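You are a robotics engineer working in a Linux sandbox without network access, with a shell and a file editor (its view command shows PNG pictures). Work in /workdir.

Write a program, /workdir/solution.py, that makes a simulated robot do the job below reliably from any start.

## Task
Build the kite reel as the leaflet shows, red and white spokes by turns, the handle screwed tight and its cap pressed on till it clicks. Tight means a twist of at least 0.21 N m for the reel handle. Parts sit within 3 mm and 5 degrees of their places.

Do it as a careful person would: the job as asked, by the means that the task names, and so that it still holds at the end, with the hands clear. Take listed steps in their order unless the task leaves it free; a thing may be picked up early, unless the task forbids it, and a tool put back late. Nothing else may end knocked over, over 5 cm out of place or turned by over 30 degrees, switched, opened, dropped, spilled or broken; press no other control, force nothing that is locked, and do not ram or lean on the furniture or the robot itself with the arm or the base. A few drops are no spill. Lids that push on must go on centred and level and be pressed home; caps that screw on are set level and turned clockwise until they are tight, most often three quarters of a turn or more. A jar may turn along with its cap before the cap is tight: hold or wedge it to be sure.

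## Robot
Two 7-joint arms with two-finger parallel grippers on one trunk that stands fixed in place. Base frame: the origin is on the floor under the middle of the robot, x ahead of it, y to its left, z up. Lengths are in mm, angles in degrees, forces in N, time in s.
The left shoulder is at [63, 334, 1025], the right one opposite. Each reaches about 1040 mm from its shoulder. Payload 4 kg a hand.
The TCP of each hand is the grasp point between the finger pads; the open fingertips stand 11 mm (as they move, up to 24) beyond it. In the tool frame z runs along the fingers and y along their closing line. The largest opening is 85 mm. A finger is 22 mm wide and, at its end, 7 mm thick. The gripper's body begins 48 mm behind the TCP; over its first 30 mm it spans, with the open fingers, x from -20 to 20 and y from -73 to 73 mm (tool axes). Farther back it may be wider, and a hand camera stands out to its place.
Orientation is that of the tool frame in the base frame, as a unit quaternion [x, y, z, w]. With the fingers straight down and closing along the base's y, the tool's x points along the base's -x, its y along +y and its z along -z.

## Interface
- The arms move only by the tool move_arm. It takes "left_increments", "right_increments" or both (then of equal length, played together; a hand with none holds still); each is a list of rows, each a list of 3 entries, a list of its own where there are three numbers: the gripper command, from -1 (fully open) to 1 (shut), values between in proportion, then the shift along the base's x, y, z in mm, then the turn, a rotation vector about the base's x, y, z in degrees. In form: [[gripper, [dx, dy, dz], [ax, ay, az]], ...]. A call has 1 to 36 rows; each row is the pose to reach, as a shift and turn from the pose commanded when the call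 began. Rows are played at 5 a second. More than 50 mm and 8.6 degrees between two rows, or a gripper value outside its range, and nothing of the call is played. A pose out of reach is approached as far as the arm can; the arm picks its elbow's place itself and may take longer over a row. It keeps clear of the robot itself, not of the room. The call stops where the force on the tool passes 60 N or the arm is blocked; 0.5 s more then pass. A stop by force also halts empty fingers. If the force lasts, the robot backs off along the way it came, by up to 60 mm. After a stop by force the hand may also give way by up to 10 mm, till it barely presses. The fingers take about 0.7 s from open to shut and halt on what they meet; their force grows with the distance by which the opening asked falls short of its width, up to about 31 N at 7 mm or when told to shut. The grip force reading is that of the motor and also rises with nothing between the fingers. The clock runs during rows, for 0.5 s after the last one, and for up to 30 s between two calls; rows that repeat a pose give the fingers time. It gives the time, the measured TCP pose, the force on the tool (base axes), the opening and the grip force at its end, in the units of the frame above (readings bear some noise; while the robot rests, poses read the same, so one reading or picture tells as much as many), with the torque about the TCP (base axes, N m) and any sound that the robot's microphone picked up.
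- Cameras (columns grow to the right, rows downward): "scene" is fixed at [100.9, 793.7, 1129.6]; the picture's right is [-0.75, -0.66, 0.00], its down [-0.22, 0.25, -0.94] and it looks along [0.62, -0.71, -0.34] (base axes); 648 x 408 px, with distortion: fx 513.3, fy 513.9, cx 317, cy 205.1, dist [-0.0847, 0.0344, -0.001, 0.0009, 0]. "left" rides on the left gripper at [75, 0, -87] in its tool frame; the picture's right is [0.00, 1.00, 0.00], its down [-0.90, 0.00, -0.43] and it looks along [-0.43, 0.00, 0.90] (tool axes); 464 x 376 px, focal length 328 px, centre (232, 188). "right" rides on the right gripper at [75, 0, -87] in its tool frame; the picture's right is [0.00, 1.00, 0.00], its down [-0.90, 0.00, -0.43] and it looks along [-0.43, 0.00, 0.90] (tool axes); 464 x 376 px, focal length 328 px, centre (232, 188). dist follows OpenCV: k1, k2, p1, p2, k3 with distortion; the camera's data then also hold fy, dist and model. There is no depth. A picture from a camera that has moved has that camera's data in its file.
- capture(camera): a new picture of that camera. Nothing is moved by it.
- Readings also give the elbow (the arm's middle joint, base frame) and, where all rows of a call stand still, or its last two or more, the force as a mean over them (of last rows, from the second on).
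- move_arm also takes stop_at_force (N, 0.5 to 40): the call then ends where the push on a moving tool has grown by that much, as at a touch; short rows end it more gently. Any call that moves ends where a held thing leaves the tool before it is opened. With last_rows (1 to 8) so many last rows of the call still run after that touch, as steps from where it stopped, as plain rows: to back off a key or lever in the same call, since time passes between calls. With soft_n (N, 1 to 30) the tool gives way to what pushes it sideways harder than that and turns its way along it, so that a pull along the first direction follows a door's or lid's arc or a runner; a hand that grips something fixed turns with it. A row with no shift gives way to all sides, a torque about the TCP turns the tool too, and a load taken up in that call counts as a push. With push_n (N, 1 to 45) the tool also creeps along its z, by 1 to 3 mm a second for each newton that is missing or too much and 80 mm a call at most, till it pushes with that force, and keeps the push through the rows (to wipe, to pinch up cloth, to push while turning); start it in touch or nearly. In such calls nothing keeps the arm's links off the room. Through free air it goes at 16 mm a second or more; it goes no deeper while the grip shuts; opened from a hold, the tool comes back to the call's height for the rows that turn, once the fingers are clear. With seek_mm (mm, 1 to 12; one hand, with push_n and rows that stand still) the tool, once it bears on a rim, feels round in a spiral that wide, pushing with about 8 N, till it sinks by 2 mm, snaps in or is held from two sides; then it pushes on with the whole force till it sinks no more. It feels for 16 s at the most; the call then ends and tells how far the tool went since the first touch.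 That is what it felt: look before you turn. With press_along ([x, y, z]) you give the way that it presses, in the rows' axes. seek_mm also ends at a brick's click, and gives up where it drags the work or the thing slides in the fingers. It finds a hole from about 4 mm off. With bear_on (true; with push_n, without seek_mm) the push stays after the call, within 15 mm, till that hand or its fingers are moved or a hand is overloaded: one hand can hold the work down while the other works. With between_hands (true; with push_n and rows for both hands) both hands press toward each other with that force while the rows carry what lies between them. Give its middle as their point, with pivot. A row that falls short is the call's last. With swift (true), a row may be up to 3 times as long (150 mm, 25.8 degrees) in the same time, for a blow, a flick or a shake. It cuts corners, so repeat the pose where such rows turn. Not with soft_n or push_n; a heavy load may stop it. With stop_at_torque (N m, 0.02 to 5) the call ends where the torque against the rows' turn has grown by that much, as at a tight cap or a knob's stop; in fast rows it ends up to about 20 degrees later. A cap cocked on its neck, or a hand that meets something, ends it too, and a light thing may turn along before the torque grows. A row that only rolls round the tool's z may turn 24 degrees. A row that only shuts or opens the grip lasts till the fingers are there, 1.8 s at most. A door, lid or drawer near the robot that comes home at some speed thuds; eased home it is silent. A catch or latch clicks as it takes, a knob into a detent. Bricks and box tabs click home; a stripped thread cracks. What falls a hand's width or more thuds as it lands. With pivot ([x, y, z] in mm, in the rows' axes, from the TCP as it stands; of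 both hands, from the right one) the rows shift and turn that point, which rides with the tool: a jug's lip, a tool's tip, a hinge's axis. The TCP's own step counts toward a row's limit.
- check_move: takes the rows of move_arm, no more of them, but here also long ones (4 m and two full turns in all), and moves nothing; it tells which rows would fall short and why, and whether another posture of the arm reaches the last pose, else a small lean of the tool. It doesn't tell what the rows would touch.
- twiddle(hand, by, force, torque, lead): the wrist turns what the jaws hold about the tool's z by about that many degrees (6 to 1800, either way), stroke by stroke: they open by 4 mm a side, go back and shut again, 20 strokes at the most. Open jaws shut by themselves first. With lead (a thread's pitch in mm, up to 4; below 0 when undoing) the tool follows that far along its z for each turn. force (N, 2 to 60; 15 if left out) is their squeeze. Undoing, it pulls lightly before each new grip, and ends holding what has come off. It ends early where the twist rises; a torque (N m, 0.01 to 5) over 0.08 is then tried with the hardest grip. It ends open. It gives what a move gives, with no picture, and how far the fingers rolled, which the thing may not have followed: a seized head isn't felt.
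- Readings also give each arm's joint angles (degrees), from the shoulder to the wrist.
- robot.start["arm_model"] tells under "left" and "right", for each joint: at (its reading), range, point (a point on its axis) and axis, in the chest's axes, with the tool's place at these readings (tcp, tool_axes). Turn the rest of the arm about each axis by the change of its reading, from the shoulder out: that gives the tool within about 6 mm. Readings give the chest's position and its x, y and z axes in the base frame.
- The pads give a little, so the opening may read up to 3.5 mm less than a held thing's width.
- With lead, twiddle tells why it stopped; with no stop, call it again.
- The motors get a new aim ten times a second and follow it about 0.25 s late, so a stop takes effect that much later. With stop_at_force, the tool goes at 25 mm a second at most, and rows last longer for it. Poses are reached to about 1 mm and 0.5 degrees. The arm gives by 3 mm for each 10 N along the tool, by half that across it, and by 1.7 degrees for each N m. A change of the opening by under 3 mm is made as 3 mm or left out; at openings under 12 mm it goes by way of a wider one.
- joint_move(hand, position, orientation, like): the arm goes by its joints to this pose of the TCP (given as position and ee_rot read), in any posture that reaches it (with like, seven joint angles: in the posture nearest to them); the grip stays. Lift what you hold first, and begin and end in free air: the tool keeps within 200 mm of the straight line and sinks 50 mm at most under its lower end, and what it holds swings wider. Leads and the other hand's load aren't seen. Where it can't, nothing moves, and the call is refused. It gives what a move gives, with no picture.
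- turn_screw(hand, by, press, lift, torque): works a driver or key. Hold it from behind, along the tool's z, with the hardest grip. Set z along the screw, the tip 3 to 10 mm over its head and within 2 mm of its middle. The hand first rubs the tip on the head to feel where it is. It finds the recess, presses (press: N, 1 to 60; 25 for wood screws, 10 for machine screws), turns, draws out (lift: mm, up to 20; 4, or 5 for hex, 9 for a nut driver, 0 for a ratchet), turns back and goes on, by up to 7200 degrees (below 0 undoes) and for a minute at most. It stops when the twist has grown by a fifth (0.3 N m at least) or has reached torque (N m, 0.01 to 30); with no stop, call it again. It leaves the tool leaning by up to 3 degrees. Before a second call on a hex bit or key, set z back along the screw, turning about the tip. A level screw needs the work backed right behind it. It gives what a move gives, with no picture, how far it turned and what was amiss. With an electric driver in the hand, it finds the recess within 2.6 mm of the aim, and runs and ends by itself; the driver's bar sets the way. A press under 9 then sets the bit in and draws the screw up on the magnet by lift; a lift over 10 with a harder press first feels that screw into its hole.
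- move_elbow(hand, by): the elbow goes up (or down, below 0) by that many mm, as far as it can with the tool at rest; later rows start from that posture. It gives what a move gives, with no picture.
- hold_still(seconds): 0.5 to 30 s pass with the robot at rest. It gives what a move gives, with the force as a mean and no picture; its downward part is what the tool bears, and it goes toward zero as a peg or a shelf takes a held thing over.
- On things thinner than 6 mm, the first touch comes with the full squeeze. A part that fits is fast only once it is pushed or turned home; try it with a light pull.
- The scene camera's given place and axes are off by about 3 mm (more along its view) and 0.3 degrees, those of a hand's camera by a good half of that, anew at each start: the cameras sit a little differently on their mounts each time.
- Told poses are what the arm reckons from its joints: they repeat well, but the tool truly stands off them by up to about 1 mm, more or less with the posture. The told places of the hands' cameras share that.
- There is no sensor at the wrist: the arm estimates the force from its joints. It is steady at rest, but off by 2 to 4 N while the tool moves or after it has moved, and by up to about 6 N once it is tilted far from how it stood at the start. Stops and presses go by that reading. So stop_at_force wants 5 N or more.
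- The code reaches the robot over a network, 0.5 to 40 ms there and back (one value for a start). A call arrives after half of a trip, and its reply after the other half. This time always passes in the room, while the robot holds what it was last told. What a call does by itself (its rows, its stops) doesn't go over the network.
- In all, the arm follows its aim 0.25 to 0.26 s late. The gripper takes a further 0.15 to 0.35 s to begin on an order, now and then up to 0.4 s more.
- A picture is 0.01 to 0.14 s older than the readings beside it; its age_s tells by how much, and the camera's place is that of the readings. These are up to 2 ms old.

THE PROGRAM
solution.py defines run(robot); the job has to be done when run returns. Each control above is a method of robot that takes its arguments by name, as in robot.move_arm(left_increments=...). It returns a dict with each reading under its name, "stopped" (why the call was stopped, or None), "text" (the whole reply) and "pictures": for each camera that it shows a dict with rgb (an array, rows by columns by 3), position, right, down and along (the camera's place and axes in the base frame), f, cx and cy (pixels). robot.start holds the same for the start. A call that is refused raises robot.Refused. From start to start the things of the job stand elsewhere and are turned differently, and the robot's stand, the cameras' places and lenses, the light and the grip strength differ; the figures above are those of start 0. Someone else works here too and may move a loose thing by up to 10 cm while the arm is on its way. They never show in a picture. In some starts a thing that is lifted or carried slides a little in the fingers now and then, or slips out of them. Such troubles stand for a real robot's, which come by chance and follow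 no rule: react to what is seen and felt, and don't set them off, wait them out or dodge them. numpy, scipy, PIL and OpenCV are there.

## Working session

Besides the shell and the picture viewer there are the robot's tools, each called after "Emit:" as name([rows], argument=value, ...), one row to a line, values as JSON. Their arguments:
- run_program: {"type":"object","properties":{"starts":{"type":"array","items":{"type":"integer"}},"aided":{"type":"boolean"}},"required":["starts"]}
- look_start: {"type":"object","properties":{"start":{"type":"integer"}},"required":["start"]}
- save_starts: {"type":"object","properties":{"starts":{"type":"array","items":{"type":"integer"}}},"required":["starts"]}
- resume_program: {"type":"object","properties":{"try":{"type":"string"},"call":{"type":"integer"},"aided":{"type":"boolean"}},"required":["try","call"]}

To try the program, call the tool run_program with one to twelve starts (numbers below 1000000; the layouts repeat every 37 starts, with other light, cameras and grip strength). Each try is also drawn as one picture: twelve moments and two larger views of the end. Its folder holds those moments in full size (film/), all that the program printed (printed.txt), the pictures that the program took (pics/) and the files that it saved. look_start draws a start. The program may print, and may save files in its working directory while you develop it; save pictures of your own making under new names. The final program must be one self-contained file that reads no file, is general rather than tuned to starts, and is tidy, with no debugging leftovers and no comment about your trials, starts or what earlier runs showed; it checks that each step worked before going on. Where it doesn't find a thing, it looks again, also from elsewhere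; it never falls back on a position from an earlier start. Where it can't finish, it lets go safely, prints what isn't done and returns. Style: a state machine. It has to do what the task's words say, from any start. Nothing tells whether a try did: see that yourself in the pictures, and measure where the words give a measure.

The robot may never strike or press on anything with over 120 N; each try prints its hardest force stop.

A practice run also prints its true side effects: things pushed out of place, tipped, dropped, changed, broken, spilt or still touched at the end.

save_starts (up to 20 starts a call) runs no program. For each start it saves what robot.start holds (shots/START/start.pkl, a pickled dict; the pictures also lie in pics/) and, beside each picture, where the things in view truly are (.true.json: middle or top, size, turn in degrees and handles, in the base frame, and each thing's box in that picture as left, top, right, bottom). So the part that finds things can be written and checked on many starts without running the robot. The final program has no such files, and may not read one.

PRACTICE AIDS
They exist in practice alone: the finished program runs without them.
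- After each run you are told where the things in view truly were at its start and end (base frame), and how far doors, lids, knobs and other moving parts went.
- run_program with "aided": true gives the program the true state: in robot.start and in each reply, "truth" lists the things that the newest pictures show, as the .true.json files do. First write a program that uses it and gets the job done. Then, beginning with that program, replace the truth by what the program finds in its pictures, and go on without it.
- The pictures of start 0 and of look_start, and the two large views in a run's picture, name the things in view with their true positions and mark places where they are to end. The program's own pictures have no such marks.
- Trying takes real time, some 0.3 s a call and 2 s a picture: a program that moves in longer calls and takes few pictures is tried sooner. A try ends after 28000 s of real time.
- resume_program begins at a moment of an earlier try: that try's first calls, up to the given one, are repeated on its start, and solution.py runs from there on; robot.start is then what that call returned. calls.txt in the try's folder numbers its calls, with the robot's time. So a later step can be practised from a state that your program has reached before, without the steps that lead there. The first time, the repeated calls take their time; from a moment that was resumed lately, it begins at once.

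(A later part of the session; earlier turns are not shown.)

```bash
cd /workdir && sed -n '/== drilled/,$p' runs/023_start39/printed.txt | cut -c1-175 | head -50; sed -n '/== disc with/,/== hub/p;/== handle set/,/#384/p' runs/023_start43/printed.txt | cut -c1-175 | head -70
```

```text
== drilled disc #203 t=339 real=777
   #210 pick left drilled disc at [637.4 -84.7 780.6] tilt 12 J7 -12 gap 43.7 hold [-4.4 -0.  36.3] err[ 0.9 -0.8 -0.1] lean 0.5/0 spin -0.6
   #212 measure_hold x [-0.2 -0.  -0.2 -0.4 -0.  -0. ] judge 0.66 -> 0.73 hold [-4.4 -0.  36.3] err[1.2 0.5 0.1] lean 0.3/1 spin 0.5
   #220 insert depth 0.1 F [-1.1  0.5  1.4]
   #223 follow_reel True 0.93 [637.2 117.7 744.1] -29.7 err[ 1.2 -0.3 -0.4] lean 0.0/0 spin -0.7
   #223 seat_miss drilled disc 0.93 [ 0. -0. -0.]
== ball bearing #223 t=370 real=857
   #231 pick left ball bearing at [547.5 387.9 769.1] tilt 0 J7 -58 gap 29.6 hold [ 0.4 -0.  24.9] err[ 0.9  0.3 -0.3] lean 0.2/0
      #233 stopped in row 12 (left hand): the held thing left the tool; the commanded pose is now the measured one
ball bearing: the ball bearing slipped out of the left hand
== ball bearing #234 t=385 real=888
   #239 spot ball bearing err[ 1.1 -0.1  0.5] lean 0.0/0
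   #245 follow ball bearing 0.02 err[  9.1 -61.2   0.5] lean 0.0/0
ball bearing: the ball bearing is not between the fingers
== ball bearing #246 t=408 real=932
   #251 spot ball bearing err[ 1.1 -1.   0.5] lean 0.0/0
   #258 pick left ball bearing at [587.5 304.1 769.5] tilt 0 J7 -20 gap 29.6 hold [-0.3 -0.  25.4] err[ 1.2  0.2 -0.4] lean 0.2/0
   #260 measure_hold x [ 0.4 -0.  -0.8 -0.1  1.4  0. ] judge 0.74 -> 0.74 hold [-0.3 -0.  25.4] err[ 1.2  0.  -0.2] lean 0.3/1
   #260 follow_reel True 0.88 [637.1 117.7 743.8] -29.7 err[ 1.1 -0.3 -0.7] lean 0.0/0 spin -0.7
   #266 insert depth 1.2 F [-0.2  1.7  2.7]
   #269 follow_reel True 0.93 [637.  117.5 743.9] -29.7 err[ 1.  -0.5 -0.6] lean 0.0/0 spin -0.7
   #269 seat_miss ball bearing 0.90 [ 0.1 -0.   1.6]
== brass collar #269 t=442 real=1013
   #276 pick left brass collar at [561.2 432.4 770.9] tilt 0 J7 -19 gap 21.7 hold [ 0.2  0.  26.7] err[1.4 0.3 0.2] lean 0.3/0
   #278 measure_hold x [ 1.2 -0.  -1.4 -0.  -4.2  0. ] judge 0.37 -> 0.39 hold [ 0.2  0.  26.7] err[ 1.3 -0.1  0.4] lean 0.2/0
   #278 follow_reel True 0.88 [637.  117.7 744. ] -29.8 err[ 1.  -0.3 -0.5] lean 0.0/0 spin -0.8
   #284 insert depth -0.1 F [-1.5  2.8  3.2]
   #287 follow_reel True 0.90 [637.2 117.4 744. ] -29.7 err[ 1.2 -0.6 -0.5] lean 0.0/0 spin -0.7
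   #287 seat_miss brass collar 0.56 [-0.1 -0.2 -1.6]
== handle set on #287 t=471 real=1083
   #294 study handle err[-0.4 -0.4 -1. ] lean 75.3/77
   #302 pick right handle at [ 667.2 -301.1  774.5] tilt 1 J7 -102 gap 31.5 hold [-64.6  -0.   29.2] err[-0.6 -0.2 -0.4] lean 76.1/77
   #305 measure_hold x [-1.  -0.5  0.5  0.  -0.   0.1] judge 0.44 -> 0.57 hold [-64.6  -0.   29.2] err[ 0.   0.5 -0. ] lean 0.2/0
   #309 put_down [545.6 -23.4 813.9] [555.1 -17.6 744. ]
   #315 study handle err[-0.2  1.1  0.5] lean 0.0/0
   #326 pick left handle at [556.  -18.7 822.4] tilt 0 J7 -21 gap 31.9 hold [-0.8  0.  79.7] err[ 0.6 -0.6 -1.8] lean 0.3/0
   #328 measure_hold x [-0.6  0.1  0.9 -0.1  0.1 -0. ] judge 0.34 -> 0.36 hold [-0.8  0.  79.7] err[ 0.5 -0.3 -1.6] lean 0.3/0
   #328 follow_reel True 0.89 [636.9 117.3 744. ] -29.7 err[ 0.9 -0.7 -0.5] lean 0.0/0 spin -0.7
   #335 insert depth -1.2 F [-1.6  3.3  0.7]
   #338 follow_reel True 0.87 [637.  117.2 743.9] -29.7 err[ 1.  -0.8 -0.6] lean 0.0/0 spin -0.7
   #338 seat_miss handle 0.47 [ 0.3  0.7 -1.5]
== handle run down #338 t=551 real=1245
   #341 follow_reel True 0.91 [637.2 117.2 743.8] -29.8 err[ 1.2 -0.8 -0.7] lean 0.0/0 spin -0.8
   #349 follow_reel True 0.90 [635.5 114.  743.9] -32.7 err[ 0.5 -1.  -0.6] lean 0.0/0 spin -0.7
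   #349 seat_miss handle 0.38 [-0.5  0.4 -0.4]
   #349 handle_height 5.6 -2.9 [(-92.0, [635.0, 115.0, 813.0]), (-60.0, [635.0, 115.0, 922.0])]
   #355 follow_reel True 0.94 [634.4 112.2 743.8] -36.1 err[ 0.4 -0.8 -0.7] lean 0.0/0 spin -0.1
   #355 seat_miss handle 0.31 [-0.1  0.3 -1.1]
   #355 handle_height 4.4 -3.4 [(-96.0, [634.0, 113.0, 813.0]), (30.0, [634.0, 113.0, 921.0])]
   #362 follow_reel True 0.93 [632.3 110.5 744. ] -40.4 err[ 0.3 -0.5 -0.6] lean 0.0/0 spin -0.4
== disc with axle #43 t=90 real=165
   #51 pick left disc with axle at [697.3 121.  842.6] tilt 0 J7 -22 gap 9.4 hold [-1.   0.  98.6] err[ 0.6  0.2 -0.5] lean 0.1/0 spin -0.5
   #53 measure_hold x [ 0.4  0.1  0.1 -0.   0.1  0.1] judge 0.83 -> 0.86 hold [-1.   0.  98.6] err[ 0.6  0.1 -0.5] lean 0.1/0 spin -0.5
   #57 put_down [633.2 129.3 842.8] [632.  129.9 744. ]
   #59 follow_reel True 0.97 [633.  128.7 744. ] 29.1 err[ 1.  -0.3 -0.5] lean 0.0/0 spin 0.1
== disc with axle #59 t=114 real=212
== hub #59 t=114 real=212
== handle set on #258 t=413 real=953
   #265 spot handle err[ 1.5 -0.7  0. ] lean 90.0/90
   #265 study handle err[ 1.5 -0.7  0. ] lean 90.0/90
   #274 pick right handle at [ 629.7 -241.1  771.4] tilt 15 J7 -151 gap 31.5 hold [-65.2   0.   29.4] err[ 0.9 -0.2 -0.1] lean 90.0/90
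   #278 measure_hold x [ 0.1  0.3 -0.2  0.   0.8  0. ] judge 0.49 -> 0.56 hold [-65.2   0.   29.4] err[ 0.4 -0.7 -0.7] lean 0.1/0
   #282 put_down [534.8 -42.1 813.7] [544.3 -36.2 744. ]
   #288 study handle err[0.8 0.2 0.5] lean 0.0/0
   #299 pick left handle at [545.4 -36.7 823.2] tilt 0 J7 -33 gap 31.8 hold [-0.7  0.  80.6] err[ 0.9 -0.4 -1.9] lean 0.2/0
   #301 measure_hold x [ 0.1  0.1  0.7  0.2 -0.5  0. ] judge 0.35 -> 0.35 hold [-0.7  0.  80.6] err[ 0.5  0.4 -1. ] lean 0.4/0
   #301 follow_reel True 0.94 [630.3 126.4 743.8] 28.6 err[ 0.3 -0.6 -0.7] lean 0.0/0 spin -0.4
   #308 insert depth -1.3 F [ 0.8  3.  -1.1]
   #311 follow_reel True 0.84 [629.9 126.  744. ] 28.7 err[-0.1 -1.  -0.5] lean 0.0/0 spin -0.3
   #311 seat_miss handle 0.62 [-0.1  0.7 -3.1]
   #313 follow_reel True 0.87 [630.2 126.4 743.8] 28.7 err[ 0.2 -0.6 -0.7] lean 0.0/0 spin -0.3
   #313 seat_miss handle 0.56 [ 0.4  0.9 -1.2]
== handle run down #313 t=501 real=1127
   #316 follow_reel True 0.90 [629.7 126.4 743.6] 28.7 err[-0.3 -0.6 -0.9] lean 0.0/0 spin -0.3
   #325 follow_reel True 0.97 [628.6 125.7 743.7] 28.1 err[-0.4 -0.3 -0.8] lean 0.0/0 spin 0.1
   #325 seat_miss handle 0.35 [-0.1  0.7 -0.4]
   #325 handle_height 5.6 -0.6 [(-92.0, [629.0, 126.0, 813.0]), (16.0, [629.0, 126.0, 922.0])]
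   #331 follow_reel True 0.95 [627.8 125.4 743.4] 28.5 err[-0.2 -0.6 -1.1] lean 0.0/0 spin 0.5
   #331 seat_miss handle 0.32 [-0.1  0.6 -1. ]
   #331 handle_height 4.5 0.3 [(-92.0, [628.0, 126.0, 813.0]), (106.0, [628.0, 126.0, 921.0])]
   #337 follow_reel True 0.96 [625.7 123.3 742.9] 26.0 err[-0.3 -0.7 -1.5] lean 0.0/0 spin -0.0
   #337 seat_miss handle 0.38 [-0.1  0.6 -0.9]
   #337 handle_height 3.6 -2.6 [(-94.0, [626.0, 124.0, 813.0]), (-164.0, [626.0, 124.0, 920.0])]
   #344 follow_reel True 0.95 [623.1 120.5 742.4] 21.6 err[ 0.1 -0.5 -1.9] lean 0.0/0 spin 0.6
   #344 seat_miss handle 0.34 [ 0.1  0.5 -1.2]
   #344 handle_height 2.4 -4.4 [(-99.0, [623.0, 121.0, 813.0]), (-74.0, [623.0, 121.0, 919.0])]
   #352 follow_reel True 0.88 [621.4 118.3 739.8] 16.5 err[-0.6 -0.7 -4. ] lean 0.0/0 spin 0.5
   #352 seat_miss handle 0.34 [ 0.4  0.6 -0.8]
   #352 handle_height 1.6 -5.5 [(-104.0, [622.0, 119.0, 813.0]), (16.0, [621.0, 119.0, 918.0])]
   #358 follow_reel True 0.42 [620.7 118.9 736.9] 1.3 err[ 0.7  0.9 -5.4] lean 0.0/0 spin 1.3
   #358 seat_miss handle 0.25 [ 0.3 -1.3 -3. ]
handle run down: the handle is not to be seen on the axle
== handle run down #358 t=591 real=1418
   #365 follow_reel False 0.15 [620.7 118.9 736.9] 1.3 err[-0.3 -0.1 -5.4] lean 0.0/0 spin 24.3
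   #365 follow_reel False 0.17 [618.2 118.9 736.9] 1.3 err[-2.8 -0.1 -5.4] lean 0.0/0 spin 24.3
   #365 follow_reel False 0.10 [633.2 123.9 736.9] 1.3 err[12.2  4.9 -5.4] lean 0.0/0 spin 24.3
   #365 follow_reel False 0.02 [595.7  83.9 736.9] 1.3 err[-25.3 -35.1  -5.4] lean 0.0/0 spin 24.3
handle run down: the reel is not to be seen
== handle run down #365 t=605 real=1464
   #371 follow_reel False 0.15 [620.7 118.9 736.9] 1.3 err[-0.3 -0.1 -5.4] lean 0.0/0 spin -11.7
   #371 follow_reel False 0.12 [620.7 116.4 736.9] 1.3 err[-0.3 -2.6 -5.4] lean 0.0/0 spin -11.7
   #371 follow_reel False 0.07 [635.7 121.4 736.9] 1.3 err[14.7  2.4 -5.4] lean 0.0/0 spin -11.7
   #371 follow_reel False 0.04 [633.2  98.9 736.9] 1.3 err[ 12.2 -20.1  -5.4] lean 0.0/0 spin -11.7
handle run down: the reel is not to be seen
== handle run down #371 t=619 real=1505
   #378 follow_reel False 0.14 [620.7 118.9 736.9] 1.3 err[ 0.7 -0.1 -5.4] lean 0.0/0 spin 14.3
   #378 follow_reel False 0.14 [620.7 118.9 736.9] 1.3 err[ 0.7 -0.1 -5.4] lean 0.0/0 spin 14.3
   #378 follow_reel False 0.14 [630.7 123.9 736.9] 1.3 err[10.7  4.9 -5.4] lean 0.0/0 spin 14.3
   #378 follow_reel False 0.04 [628.2  96.4 736.9] 1.3 err[  8.2 -22.6  -5.4] lean 0.0/0 spin 14.3
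handle run down: the reel is not to be seen
== handle run down #378 t=634 real=1547
   #384 follow_reel False 0.14 [620.7 118.9 736.9] 1.3 err[-0.3 -0.1 -5.4] lean 0.0/0 spin -18.7
```

```bash
cd /workdir && ls && wc -l src/*.py devhook.py && cat src/p1.py
```

```text
base.py
build.sh
cal0.pkl
dev.py
devhook.py
ed.py
exp.py
geo.py
last.sh
m1.txt
m2.txt
mock.py
mont.py
pics
refine.py
runs
shots
solution.py
src
start0
t.py
tab.py
tab2.py
v
  284 src/p1.py
  301 src/p2.py
  236 src/p3.py
  309 src/p4.py
  672 src/p5.py
   87 devhook.py
 1889 total
"""Builds the kite reel: hub, spokes, drilled disc, bearing, collar, handle and cap.

Every part is a turned shape that is found and measured by fitting its outline to the
pictures of the hand cameras. The left hand assembles. The right hand passes it what lies
too far off and holds the reel while the handle is tightened. Units: mm, degrees, N.
"""
import functools
import itertools
import re

import cv2
import numpy as np
from scipy.spatial.transform import Rotation

UP = np.array([0.0, 0.0, 1.0])


# ---------------------------------------------------------------- geometry

def unit(v):
    return v / np.maximum(np.linalg.norm(v, axis=-1, keepdims=True), 1e-9)


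def turn(vector):
    """The rotation matrix of a rotation vector."""
    return Rotation.from_rotvec(vector, degrees=True).as_matrix()


def turn_of(matrix):
    return Rotation.from_matrix(matrix).as_rotvec(degrees=True)


def turn_onto(a, b):
    """The least rotation that takes direction a to direction b."""
    normal = np.cross(a, b)
    if np.linalg.norm(normal) < 1e-9:
        normal = np.cross(a, [0.6, 0.8, 0.0]) * 1e-9
    return turn(unit(normal) * angle_between(a, b))


def angle_between(a, b):
    return np.degrees(np.arctan2(np.linalg.norm(np.cross(a, b)), np.dot(a, b)))


def heading(angle):
    return np.array([np.cos(np.radians(angle)), np.sin(np.radians(angle)), 0.0])


def bearing_of(v):
    return np.degrees(np.arctan2(v[1], v[0]))


def wrap(angle, period=360.0):
    return (angle + period / 2) % period - period / 2


def flat_distance(a, b):
    return float(np.hypot(a[0] - b[0], a[1] - b[1]))


class Pose:
    """A place p and axes R (as columns)."""

    def __init__(self, p, R=np.eye(3)):
        self.p, self.R = np.array(p, float), np.array(R, float)

    def __mul__(self, other):
        return Pose(self.out(other.p), self.R @ other.R)

    def inverse(self):
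        return Pose(-self.p @ self.R, self.R.T)

    def out(self, points):
        return np.asarray(points, float) @ self.R.T + self.p

    def into(self, points):
        return (points - self.p) @ self.R

    def moved(self, shift):
        return Pose(self.p + shift, self.R)

    def turned(self, rotation, about):
        return Pose(about + rotation @ (self.p - about), rotation @ self.R)

    @property
    def axis(self):
        return self.R[:, 2]


def ring(radius, height, angles):
    radius, height, angles = np.broadcast_arrays(radius, height, angles)
    return np.stack([radius * np.cos(angles), radius * np.sin(angles), height], -1)


class Shape:
    """A turned part. Its profile lists (radius, height, paint of the stretch that follows),
    out along the bottom, up the side and in over the top. grip gives the width between the
    pads, the height at which they hold, and how far that spot lies beyond the TCP."""

    GRAIN = 0.25
    BORDER = 4.0

    def __init__(self, name, profile, grip, holes=None, two_way=False):
        self.name, self.holes, self.two_way = name, holes, two_way
        self.width, self.grip_height, self.grip_depth = grip
        self.corners = np.array([row[:2] for row in profile], float)
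        self.paints = [row[2] for row in profile]
        self.runs = np.roll(self.corners, -1, 0) - self.corners
        self.normals = unit(self.runs[:, ::-1] * [1, -1])
        self.radius, self.height = self.corners.max(0)
        self.middle = UP * self.height / 2
        self.size = np.hypot(self.radius, self.height / 2)
        bend = (self.normals * np.roll(self.normals, 1, 0)).sum(1)
        self.creases = [bend[i] < 0.6 or paint != self.paints[i - 1]
                        for i, paint in enumerate(self.paints)]
        cells = (self.corners + [0, self.BORDER]) / self.GRAIN
        section = np.zeros((cells.max(0)[::-1] + self.BORDER / self.GRAIN).astype(int), np.uint8)
        cv2.fillPoly(section, [np.round(cells).astype(np.int32)], 1)
        self.section = cv2.erode(section, np.ones((3, 3), np.uint8)) > 0
        self.skin, self.skin_normals, self.skin_paints = self.cover(max(2.5, self.size / 14))

    def cover(self, spacing):
        """Points spread over the surface, with their normals and paints."""
        points, normals, paints = [], [], []
        for corner, run, normal, paint in zip(self.corners, self.runs, self.normals, self.paints):
            steps = int(np.ceil(np.linalg.norm(run) / spacing)) if paint not in (None, 'bore') else 0
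            for step in range(steps):
                radius, height = corner + run * (step + 0.5) / steps
                count = max(6, int(2 * np.pi * radius / spacing))
                angles = (np.arange(count) + step % 2 / 2) * 2 * np.pi / count
                points.append(ring(radius, height, angles))
                normals.append(ring(normal[0], normal[1], angles))
                paints += [paint] * count
        return np.concatenate(points), np.concatenate(normals), np.array(paints)

    def contains(self, points):
        rows = ((points[..., 2] + self.BORDER) / self.GRAIN + 0.5).astype(int)
        columns = (np.hypot(points[..., 0], points[..., 1]) / self.GRAIN + 0.5).astype(int)
        return self.section[np.clip(rows, 0, self.section.shape[0] - 1),
                            np.minimum(columns, self.section.shape[1] - 1)]

    def outline(self, eye, spacing, holes=True):
        """Points and tangents of the edges that an eye at this place could see, and the
        number of the edge that each lies on."""
        points, tangents, edges = [], [], []
        eye_radius, eye_angle = np.hypot(eye[0], eye[1]), np.arctan2(eye[1], eye[0])
        for i, ((radius, height), run) in enumerate(zip(self.corners, self.runs)):
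            normal = self.normals[i]
            if radius > 0:
                count = int(np.clip(2 * np.pi * radius / spacing, 12, 90))
                angles = np.arange(count) * 2 * np.pi / count
                outward = eye_radius * np.cos(angles - eye_angle) - radius
                before, after = (n[0] * outward + n[1] * (eye[2] - height) > 0
                                 for n in (self.normals[i - 1], normal))
                angles = angles[(before | after) if self.creases[i] else (before != after)]
                points.append(ring(radius, height, angles))
                tangents.append(ring(1.0, 0.0, angles + np.pi / 2))
                edges.append(np.full(len(angles), 2 * i))
            if normal[0] > 0.1:
                lean = normal[1] * (eye[2] - height) / normal[0]
                cosine = (radius - lean) / max(eye_radius, 1e-6)
                count = int(np.linalg.norm(run) / spacing + 0.5)
                if abs(cosine) < 1 and count:
                    share = (np.arange(count) + 0.5) / count
                    for angle in eye_angle + np.arccos(cosine) * np.array([-1, 1]):
                        points.append(ring(radius + run[0] * share, height + run[1] * share, angle))
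                        tangents.append(np.tile(unit(ring(run[0], run[1], angle)), (count, 1)))
                        edges.append(np.full(count, 2 * i + 1))
        if self.holes and holes:
            radius, height = self.holes
            angles = np.arange(12) * np.pi / 6
            for hole in range(6):
                points.append(ring(radius, height, angles) + SPOKE_CIRCLE * heading(60 * hole))
                tangents.append(ring(1.0, 0.0, angles + np.pi / 2))
                edges.append(np.full(12, -1))
        return np.concatenate(points), np.concatenate(tangents), np.concatenate(edges)


def disc_face(height):
    return [(0, 0, 'blue'), (84.9, 0, 'blue'), (84.7, height, 'blue'), (79.3, height, 'white'),
            (75.8, height, 'blue'), (47.3, height, 'white'), (43.8, height, 'blue'),
            (39.3, height, 'red'), (35.8, height, 'blue')]


def spoke_shape(colour):
    return Shape(colour + ' spoke', [
        (0, 0, 'wood'), (4.9, 0, 'wood'), (4.9, 10.3, colour), (8.9, 10.3, colour),
        (8.9, 75.6, colour), (4.9, 75.6, 'wood'), (4.9, 84.5, 'wood'), (0, 84.5, None)],
        grip=(18, 64, 13), two_way=True)


SPOKE_CIRCLE = 62.0
SHOULDER = (8.9, 80.6)
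BASE = Shape('disc with axle', [
    *disc_face(15), (4.9, 15, 'steel'), (4.9, 137, 'steel'), (0, 137, None)],
    grip=(10, 94, 5), holes=(5.5, 15))
DISC = Shape('drilled disc', [
    *disc_face(12), (21.8, 12, 'blue'), (21.8, 25.5, 'blue'), (16, 25.5, 'blue'),
    (16, 22.6, 'blue'), (5.3, 22.6, 'bore'), (0, 22.6, None)], grip=(43, 20, 16.5), holes=(5.8, 12))
HUB = Shape('hub', [
    (0, 0, 'dark'), (5.3, 0, 'wood'), (15.6, 0, 'wood'), (15.6, 65.3, 'wood'), (5.3, 65.3, 'dark'),
    (0, 65.3, None)], grip=(32, 54, 16), two_way=True)
RED_SPOKE, WHITE_SPOKE = spoke_shape('red'), spoke_shape('white')
BEARING = Shape('ball bearing', [
    (5.1, 0, 'steel'), (8.2, 0, 'seal'), (12.3, 0, 'steel'), (14.6, 0, 'steel'),
    (14.6, 9, 'steel'), (12.3, 9, 'seal'), (8.2, 9, 'steel'), (5.1, 9, 'bore')],
    grip=(29, 5, 20), two_way=True)
COLLAR = Shape('brass collar', [
    (5.2, 0, 'brass'), (10.6, 0, 'brass'), (10.6, 12, 'brass'), (5.2, 12, 'bore')],
    grip=(21, 6, 20), two_way=True)
HANDLE = Shape('handle', [
    (0, 15, 'bore'), (5, 15, 'bore'), (5, 0, 'brass'), (13.3, 0, 'brass'), (13.3, 19, 'brown'),
    (16, 30, 'brown'), (16, 85, 'brown'), (13.2, 91, 'brown'), (10, 91, 'wood'),
    (10, 99, 'wood'), (0, 99, None)], grip=(32, 67, 12))
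CAP = Shape('cap', [
    (0, 9, 'bore'), (10, 9, 'bore'), (10, 0, 'red'), (16, 0, 'red'), (16, 10.5, 'red'),
    (13.5, 13.5, 'red'), (9.5, 15.6, 'red'), (5, 16.7, 'red'), (0, 17, None)], grip=(32, 6, 19.5))
OVER = turn([180, 0, 0])


class Thing:
    """A part and what is known of where it is. Once fitted it has a seat on the reel."""

    def __init__(self, shape, pose=None):
        self.shape, self.pose = shape, pose
        self.seat = None
        self.last_seen = None
        self.views = []

    @property
    def middle(self):
        return self.pose.out(self.shape.middle)

    @property
    def skin(self):
        return self.pose.out(self.shape.skin)

    @property
    def lean(self):
        return angle_between(self.pose.axis, UP)

    def lose(self):
        self.last_seen, self.pose, self.seat = self.middle, None, None

    def distances(self, points):
        """How far the points lie outside the cylinder that encloses the thing."""
        local = self.pose.into(points) - self.shape.middle
        beyond = np.stack([np.hypot(local[..., 0], local[..., 1]) - self.shape.radius,
                           np.abs(local[..., 2]) - self.shape.height / 2], -1)
        return np.linalg.norm(np.maximum(beyond, 0), axis=-1) + np.minimum(beyond.max(-1), 0)

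    def overlaps(self, other):
        inner = self.middle + 0.7 * (self.skin - self.middle)
        return other.shape.contains(other.pose.into(inner)).mean() > 0.1


def tool_axes(yaw, tilt=0.0):
    """Fingers down, the camera on the side of this yaw, the fingers swung toward it by tilt."""
    return turn([0, 0, yaw]) @ turn([0, -tilt, 0]) @ OVER


def finger_length(gap):
    return 24 - 13 * (gap / 85) ** 2.5


def hand_boxes(gap):
    """The hand as boxes (lowest and highest corner) in the tool frame, for y above 0."""
    inner, tip = gap / 2, finger_length(gap)
    return np.array([
        [[-11, inner, tip - 38], [11, inner + 7, tip]],
        [[-14, inner + 1, -50], [14, inner + 16, tip - 33]],
        [[-12, inner + 8, -60], [12, inner + 29, tip - 42]],
        [[-12, inner + 8, -78], [12, max(54, inner + 31), tip - 56]],
        [[-20, 0, -78], [20, max(64, inner + 31), -48]],
        [[-42, 0, -140], [42, 64, -78]],
        [[40, 0, -125], [102, 26, -72]],
        [[-48, 0, -330], [48, 48, -140]]], float)


def box_distances(points, boxes):
    """How far each point (tool frame) lies outside each box; below 0 inside."""
    mirrored = np.stack([points[..., 0], np.abs(points[..., 1]), points[..., 2]], -1)[..., None, :]
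    beyond = np.maximum(boxes[:, 0] - mirrored, mirrored - boxes[:, 1])
    return np.linalg.norm(np.maximum(beyond, 0), axis=-1) + np.minimum(beyond.max(-1), 0)
```

```bash
cd /workdir && cat src/p2.py
```

```text
# ---------------------------------------------------------------- pictures

def lookup(image, pixels):
    """The image's values at these (column, row) places, which come as a 2-D array."""
    pixels = pixels.astype(np.float32)
    return cv2.remap(image, pixels[..., 0], pixels[..., 1], cv2.INTER_LINEAR,
                     borderMode=cv2.BORDER_REPLICATE)


class View:
    """A picture from a hand's camera, with where the camera and the fingers stood."""

    RAY_STEPS = np.concatenate([np.geomspace(0.8, 20, 12), np.arange(25, 170, 5.0)])

    def __init__(self, picture, side, tool, gap, mount_error):
        axes = np.array([picture[key] for key in ('right', 'down', 'along')], float).T
        self.told = Pose(picture['position'], Rotation.from_matrix(axes).as_matrix())
        self.camera = self.told * mount_error
        self.side, self.tool, self.gap = side, tool, gap
        self.focal = picture['f']
        self.centre = np.array([picture['cx'], picture['cy']]) - 0.5
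        self.rgb = cv2.GaussianBlur(np.asarray(picture['rgb'], np.float32), (0, 0), 0.8)
        self.limit = np.array(self.rgb.shape[1::-1]) - 1
        light = cv2.GaussianBlur(self.rgb.mean(2), (0, 0), 3)[..., None] + 25
        self.slopes = [cv2.Sobel(self.rgb, cv2.CV_32F, dx, 1 - dx) / (8 * light) for dx in (1, 0)]

    def project(self, points, camera=None):
        local = (camera or self.camera).into(points)
        return self.centre + self.focal * local[..., :2] / np.maximum(local[..., 2:], 1.0)

    def scale(self, point):
        """Millimetres per pixel at this point."""
        return max(self.camera.into(point)[2], 30.0) / self.focal

    def frames(self, pixels, margin=3):
        return ((pixels > margin) & (pixels < self.limit - margin)).all(-1)

    def past_fingers(self, points):
        """Which points lie in the picture and are not hidden by the fingers."""
        seen = self.frames(self.project(points))
        start, run = self.tool.into(points), (self.camera.p - points) @ self.tool.R
        for (low, high), side in itertools.product(hand_boxes(self.gap)[:5], (1, -1)):
            mirror = np.array([1, side, 1])
            ends = (np.array([low, high])[:, None] - start * mirror) / (run * mirror + 1e-9)
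            seen &= np.maximum(ends.min(0).max(1), 0.0) > np.minimum(ends.max(0).min(1), 1.0)
        return seen

    def past_things(self, points, things):
        """Which points are not hidden by these things."""
        seen = np.ones(len(points), bool)
        towards = unit(self.camera.p - points)
        for thing in things:
            offset = thing.middle - points
            aside = (offset ** 2).sum(1) - (offset * towards).sum(1) ** 2
            near = seen & (aside < thing.shape.size ** 2)
            if near.any():
                rays = points[near, None] + towards[near, None] * self.RAY_STEPS[:, None]
                seen[near] = ~thing.shape.contains(thing.pose.into(rays)).any(1)
        return seen

    def sees(self, points, things):
        seen = self.past_fingers(points)
        seen[seen] = self.past_things(points[seen], things)
        return seen

    def outline(self, thing, others=(), spacing=4.0, holes=True, whole=False):
        """The thing's visible edges (whole: all that it does not hide itself): points in its
        own frame, normals in the picture, and the edges' numbers."""
        points, tangents, edges = thing.shape.outline(
            thing.pose.into(self.camera.p), spacing * self.scale(thing.middle), holes)
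        screens = [thing] + [other for other in others if other is not thing]
        seen = (self.past_things if whole else self.sees)(thing.pose.out(points), screens)
        points, tangents = points[seen], tangents[seen]
        along = unit(self.project(thing.pose.out(points + 0.1 * tangents))
                     - self.project(thing.pose.out(points)))
        return points, along[:, ::-1] * [1, -1], edges[seen]

    def edge_peaks(self, pixels, normals, reach):
        """Offsets along each normal, and the strength of the edge that peaks at each."""
        steps = np.arange(-reach - 0.5, reach + 0.6, 0.5)
        track = pixels[:, None] + steps[:, None] * normals[:, None]
        by_column, by_row = (lookup(slope, track) for slope in self.slopes)
        nx, ny = normals[:, 0, None, None], normals[:, 1, None, None]
        across = np.linalg.norm(by_column * nx + by_row * ny, axis=-1)
        along = np.linalg.norm(by_column * ny - by_row * nx, axis=-1)
        smooth = cv2.GaussianBlur(across, (5, 1), 1.0)
        before, here, after = smooth[:, :-2], smooth[:, 1:-1], smooth[:, 2:]
        peak = (here > before) & (here >= after)
        offsets = steps[1:-1] + peak * 0.25 * (after - before) / np.maximum(
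            2 * here - before - after, 1e-9)
        return offsets, peak * edge_strength(across, along)[:, 1:-1]

    def open_pixels(self):
        """Which pixels show something other than the fingers."""
        columns, rows = np.meshgrid(np.arange(self.limit[0] + 1), np.arange(self.limit[1] + 1))
        rays = (np.stack([columns, rows], -1)[::2, ::2] - self.centre) / self.focal
        far = self.camera.out(300 * np.dstack([rays, np.ones(rays.shape[:2])]))
        seen = self.past_fingers(far.reshape(-1, 3)).reshape(rays.shape[:2])
        return seen[rows // 2, columns // 2]

    def edge_maps(self, slack):
        """For each of eight directions, the strongest edge within slack pixels of each pixel."""
        maps = []
        for angle in np.arange(8) * np.pi / 8:
            across, along = (np.linalg.norm(self.slopes[0] * np.cos(a) + self.slopes[1] * np.sin(a),
                                            axis=-1) for a in (angle, angle + np.pi / 2))
            maps.append(self.widen(edge_strength(across, along), slack, 0.3))
        return np.array(maps)

    def widen(self, image, slack, unseen):
        image = cv2.dilate(image.astype(np.float32), np.ones((2 * slack + 1,) * 2, np.uint8))
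        return np.where(self.open_pixels, image, np.float32(unseen))

    def cells(self, points):
        """Row and column of the pixel nearest to each point."""
        pixels = np.clip(self.project(points) + 0.5, 0, self.limit).astype(int)
        return pixels[..., 1], pixels[..., 0]


def likeness(rgb, paint):
    """From 0 to 1: how well these colours go with the paint."""
    def above(value, low, high):
        return np.clip((value - low) / (high - low), 0, 1)

    logs = np.log(rgb + 8)
    red, yellow, light = logs[..., 0] - logs[..., 1], logs[..., 1] - logs[..., 2], rgb.mean(-1)
    grey = above(np.abs(red), 0.35, 0.15) * above(np.abs(yellow), 0.42, 0.25)
    warm = above(red, -0.05, 0.05) * above(yellow, 0.1, 0.25)
    if paint == 'blue':
        return above(yellow, 0.0, -0.15)
    if paint == 'red':
        return above(red - np.maximum(yellow, 0), 0.05, 0.3) * above(red, 0.25, 0.4)
    if paint == 'white':
        return np.maximum(grey, 0.4 * warm) * above(light, 15, 40)
    if paint == 'steel':
        return np.maximum(grey, 0.3)
    if paint == 'seal':
        return grey * above(light, 190, 150)
    if paint == 'dark':
        return above(light, 110, 60)
    if paint == 'brass':
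        return np.maximum.reduce([warm * above(yellow - red, 0.4, 0.7), above(light, 185, 210),
                                  0.3 * warm])
    if paint == 'brown':
        return above(red, 0.3, 0.48) * above(red - yellow, 0.5, 0.25) * above(light, 140, 105)
    return warm * above(red - yellow, 0.4, 0.1) * above(light, 12, 30)


def edge_strength(across, along):
    """From 0 to 1: how surely these slopes across and along a line show an edge on it."""
    slope = np.maximum(across - 1.5 * along, 0) ** 2
    return slope / (slope + 0.04 ** 2)


def fit_edges(views, things, others, place, spread, reach=4.0, holes=True):
    """The parameters x that lay the things' outlines on the edges in the views. place(x, view)
    gives the things' motion and the camera's pose; spread is how far x may stray from 0."""
    spread = np.asarray(spread, float)
    x = np.zeros(len(spread))
    for width in (reach / 2, max(reach / 4, 1.0), 0.7):
        slopes, offsets, strengths = [], [], []
        for view in views:
            motion, camera = place(x, view)
            models = [Thing(thing.shape, motion * thing.pose) for thing in things]
            outlines = [view.outline(model, [*models, *others], holes=holes) for model in models]
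            points = np.concatenate([thing.pose.out(outline[0])
                                     for thing, outline in zip(things, outlines)])
            normals = np.concatenate([outline[1] for outline in outlines])
            if len(points) < 8:
                continue
            pixels = view.project(motion.out(points), camera)
            nudged = [place(x + 0.01 * step, view) for step in np.eye(len(x))]
            slopes.append(np.stack([((view.project(m.out(points), c) - pixels) * normals).sum(1)
                                    for m, c in nudged], 1) / 0.01)
            offset, strength = view.edge_peaks(pixels, normals, reach)
            offsets.append(offset)
            strengths.append(strength)
        if not slopes:
            break
        slopes, offsets, strengths = map(np.concatenate, (slopes, offsets, strengths))
        step = np.zeros(len(x))
        for _ in range(8):
            misses = offsets - (slopes @ step)[:, None]
            votes = strengths * np.exp(-0.5 * (misses / width) ** 2)
            votes /= votes.sum(1, keepdims=True) + 0.3
            weighted = slopes.T * votes.sum(1) / 2
            step = np.linalg.solve(weighted @ slopes + np.diag(spread ** -2),
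                                   slopes.T @ (votes * offsets).sum(1) / 2 - x / spread ** 2)
        x += step
    return x


def nudge(x, about):
    """The motion that turns by x[3:] about a point and shifts by x[:3]."""
    return Pose([0, 0, 0]).turned(turn(x[3:6]), about).moved(x[:3])


def fit_motion(views, things, others, spread, reach=4.0, holes=True):
    """The small motion of the things, all together, that fits the views best."""
    def place(x, view):
        return nudge(x, things[0].middle), view.camera

    return nudge(fit_edges(views, things, others, place, spread, reach, holes), things[0].middle)


def fit_pose(views, thing, others, spread, reach=4.0, holes=True):
    return fit_motion(views, [thing], others, spread, reach, holes) * thing.pose


def judge(views, thing, others):
    """From 0 to 1: how well the views bear out that the thing is where it is said to be."""
    shape = thing.shape
    edges, cores, colours = [np.zeros(12)], [np.zeros(4)], {}
    for view in views:
        points, normals, _ = view.outline(thing, others, holes=False)
        if len(points) == 0:
            continue
        edges.append(view.edge_peaks(view.project(thing.pose.out(points)), normals, 1.5)[1].max(1))
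        cores.append(edges[-1][np.hypot(points[:, 0], points[:, 1]) < 25])
        towards = unit(thing.pose.into(view.camera.p) - shape.skin)
        seen = (shape.skin_normals * towards).sum(1) > 0.35
        seen[seen] = view.sees(thing.skin[seen], [thing, *others])
        for paint in set(shape.skin_paints[seen]):
            cells = view.cells(thing.skin[seen & (shape.skin_paints == paint)])
            colours.setdefault(paint, []).extend(likeness(view.rgb[cells], paint))
    if not colours:
        return 0.0
    colour = np.average([np.log(np.mean(c) + 0.1) for c in colours.values()],
                        weights=[min(len(c), 30) for c in colours.values()])
    edge = 0.7 * np.concatenate(edges).mean() + 0.3 * np.concatenate(cores).mean()
    return float(edge * np.exp(colour))


def sweep(view, shape, attitudes, step, level, middle=None, radius=np.inf):
    """Scores and poses of the places in the view that look most like the shape resting on this
    level in one of these attitudes."""
    middle = view.camera.p if middle is None else middle
    span = np.arange(-min(radius, 330), min(radius, 330), step)
    grid = np.stack(np.meshgrid(middle[0] + span, middle[1] + span, [level]), -1).reshape(-1, 3)
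    grid = grid[view.open_pixels[view.cells(grid + UP * 10)]
                | view.open_pixels[view.cells(grid + UP * shape.height)]]
    if len(grid) == 0:
        return []
    slack = max(1, int(0.5 * step / view.scale(grid.mean(0)) + 0.3))
    edge_maps = view.edge_maps(slack)
    paint_maps = {paint: view.widen(likeness(view.rgb, paint), slack, 0.45)
                  for paint in set(shape.skin_paints)}
    found = []
    for attitude in attitudes:
        rest = resting_pose(shape, attitude, np.zeros(3))
        skin = rest.out(shape.skin)
        upper = (shape.skin_normals @ attitude[2] > 0.7) & (skin[:, 2] > 3)
        places, colour = grid, np.ones(len(grid))
        for paint in sorted(set(shape.skin_paints[upper])):
            points = skin[upper & (shape.skin_paints == paint)]
            points = points[np.linspace(0, len(points) - 1, 7).astype(int)]
            match = paint_maps[paint][view.cells(places[:, None] + points)].mean(1)
            keep = match > 0.48
            places, colour = places[keep], (colour * match)[keep]
        tiles = np.floor(places[:, :2] / 70) @ [1, 1000]
        for tile in np.unique(tiles):
            inside = places[tiles == tile]
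            model = Thing(shape, rest.moved(inside.mean(0)))
            points, normals, _ = view.outline(model, spacing=5.0, holes=False, whole=True)
            directions = np.round(np.arctan2(normals[:, 1], normals[:, 0]) * 8 / np.pi).astype(int)
            cells = view.cells(inside[:, None] + rest.out(points))
            scores = edge_maps[(directions % 8, *cells)].mean(1) * colour[tiles == tile] ** 0.5
            for _ in range(2):
                best = inside[scores.argmax()]
                found.append((scores.max(), rest.moved(best)))
                scores = scores * (np.linalg.norm(inside - best, axis=1) > 20)
    return found


def resting_pose(shape, attitude, spot):
    """The shape in this attitude with its middle above the spot and its lowest point at it."""
    upright = attitude[2, 2]
    lowest = (shape.corners[:, 1] * upright
              - shape.corners[:, 0] * np.sqrt(max(1 - upright ** 2, 0))).min()
    return Pose(spot - attitude @ shape.middle * [1, 1, 0] - UP * lowest, attitude)


def fit_spin(views, disc, others, filled=()):
    """The disc's pose, turned so that its holes, and the spokes in the filled ones, lie on
    those in the views. Of turns that fit equally well it takes the least."""
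    radii, heights = np.array([SHOULDER if hole in filled else disc.shape.holes
                               for hole in range(6)]).T
    spins = np.arange(-180, 180, 1.0) if filled else np.arange(-30, 30, 1.0)
    centres = ring(SPOKE_CIRCLE, heights, np.radians(spins[:, None] + np.arange(0, 360, 60)))
    points = disc.pose.out(centres[:, :, None] + ring(radii[:, None], 0.0, np.arange(10) * np.pi / 5))
    scores = -0.01 * np.minimum(np.abs(spins), 3)
    for view in views:
        pixels = view.project(points)
        normals = unit(pixels - view.project(disc.pose.out(centres))[:, :, None])
        strengths = view.edge_peaks(pixels.reshape(-1, 2), normals.reshape(-1, 2), 1.5)[1].max(1)
        strengths[~view.sees(points.reshape(-1, 3), others)] = 0.15
        scores += strengths.reshape(len(spins), -1).mean(1)
    return disc.pose * Pose([0, 0, 0], turn([0, 0, spins[scores.argmax()]]))
```

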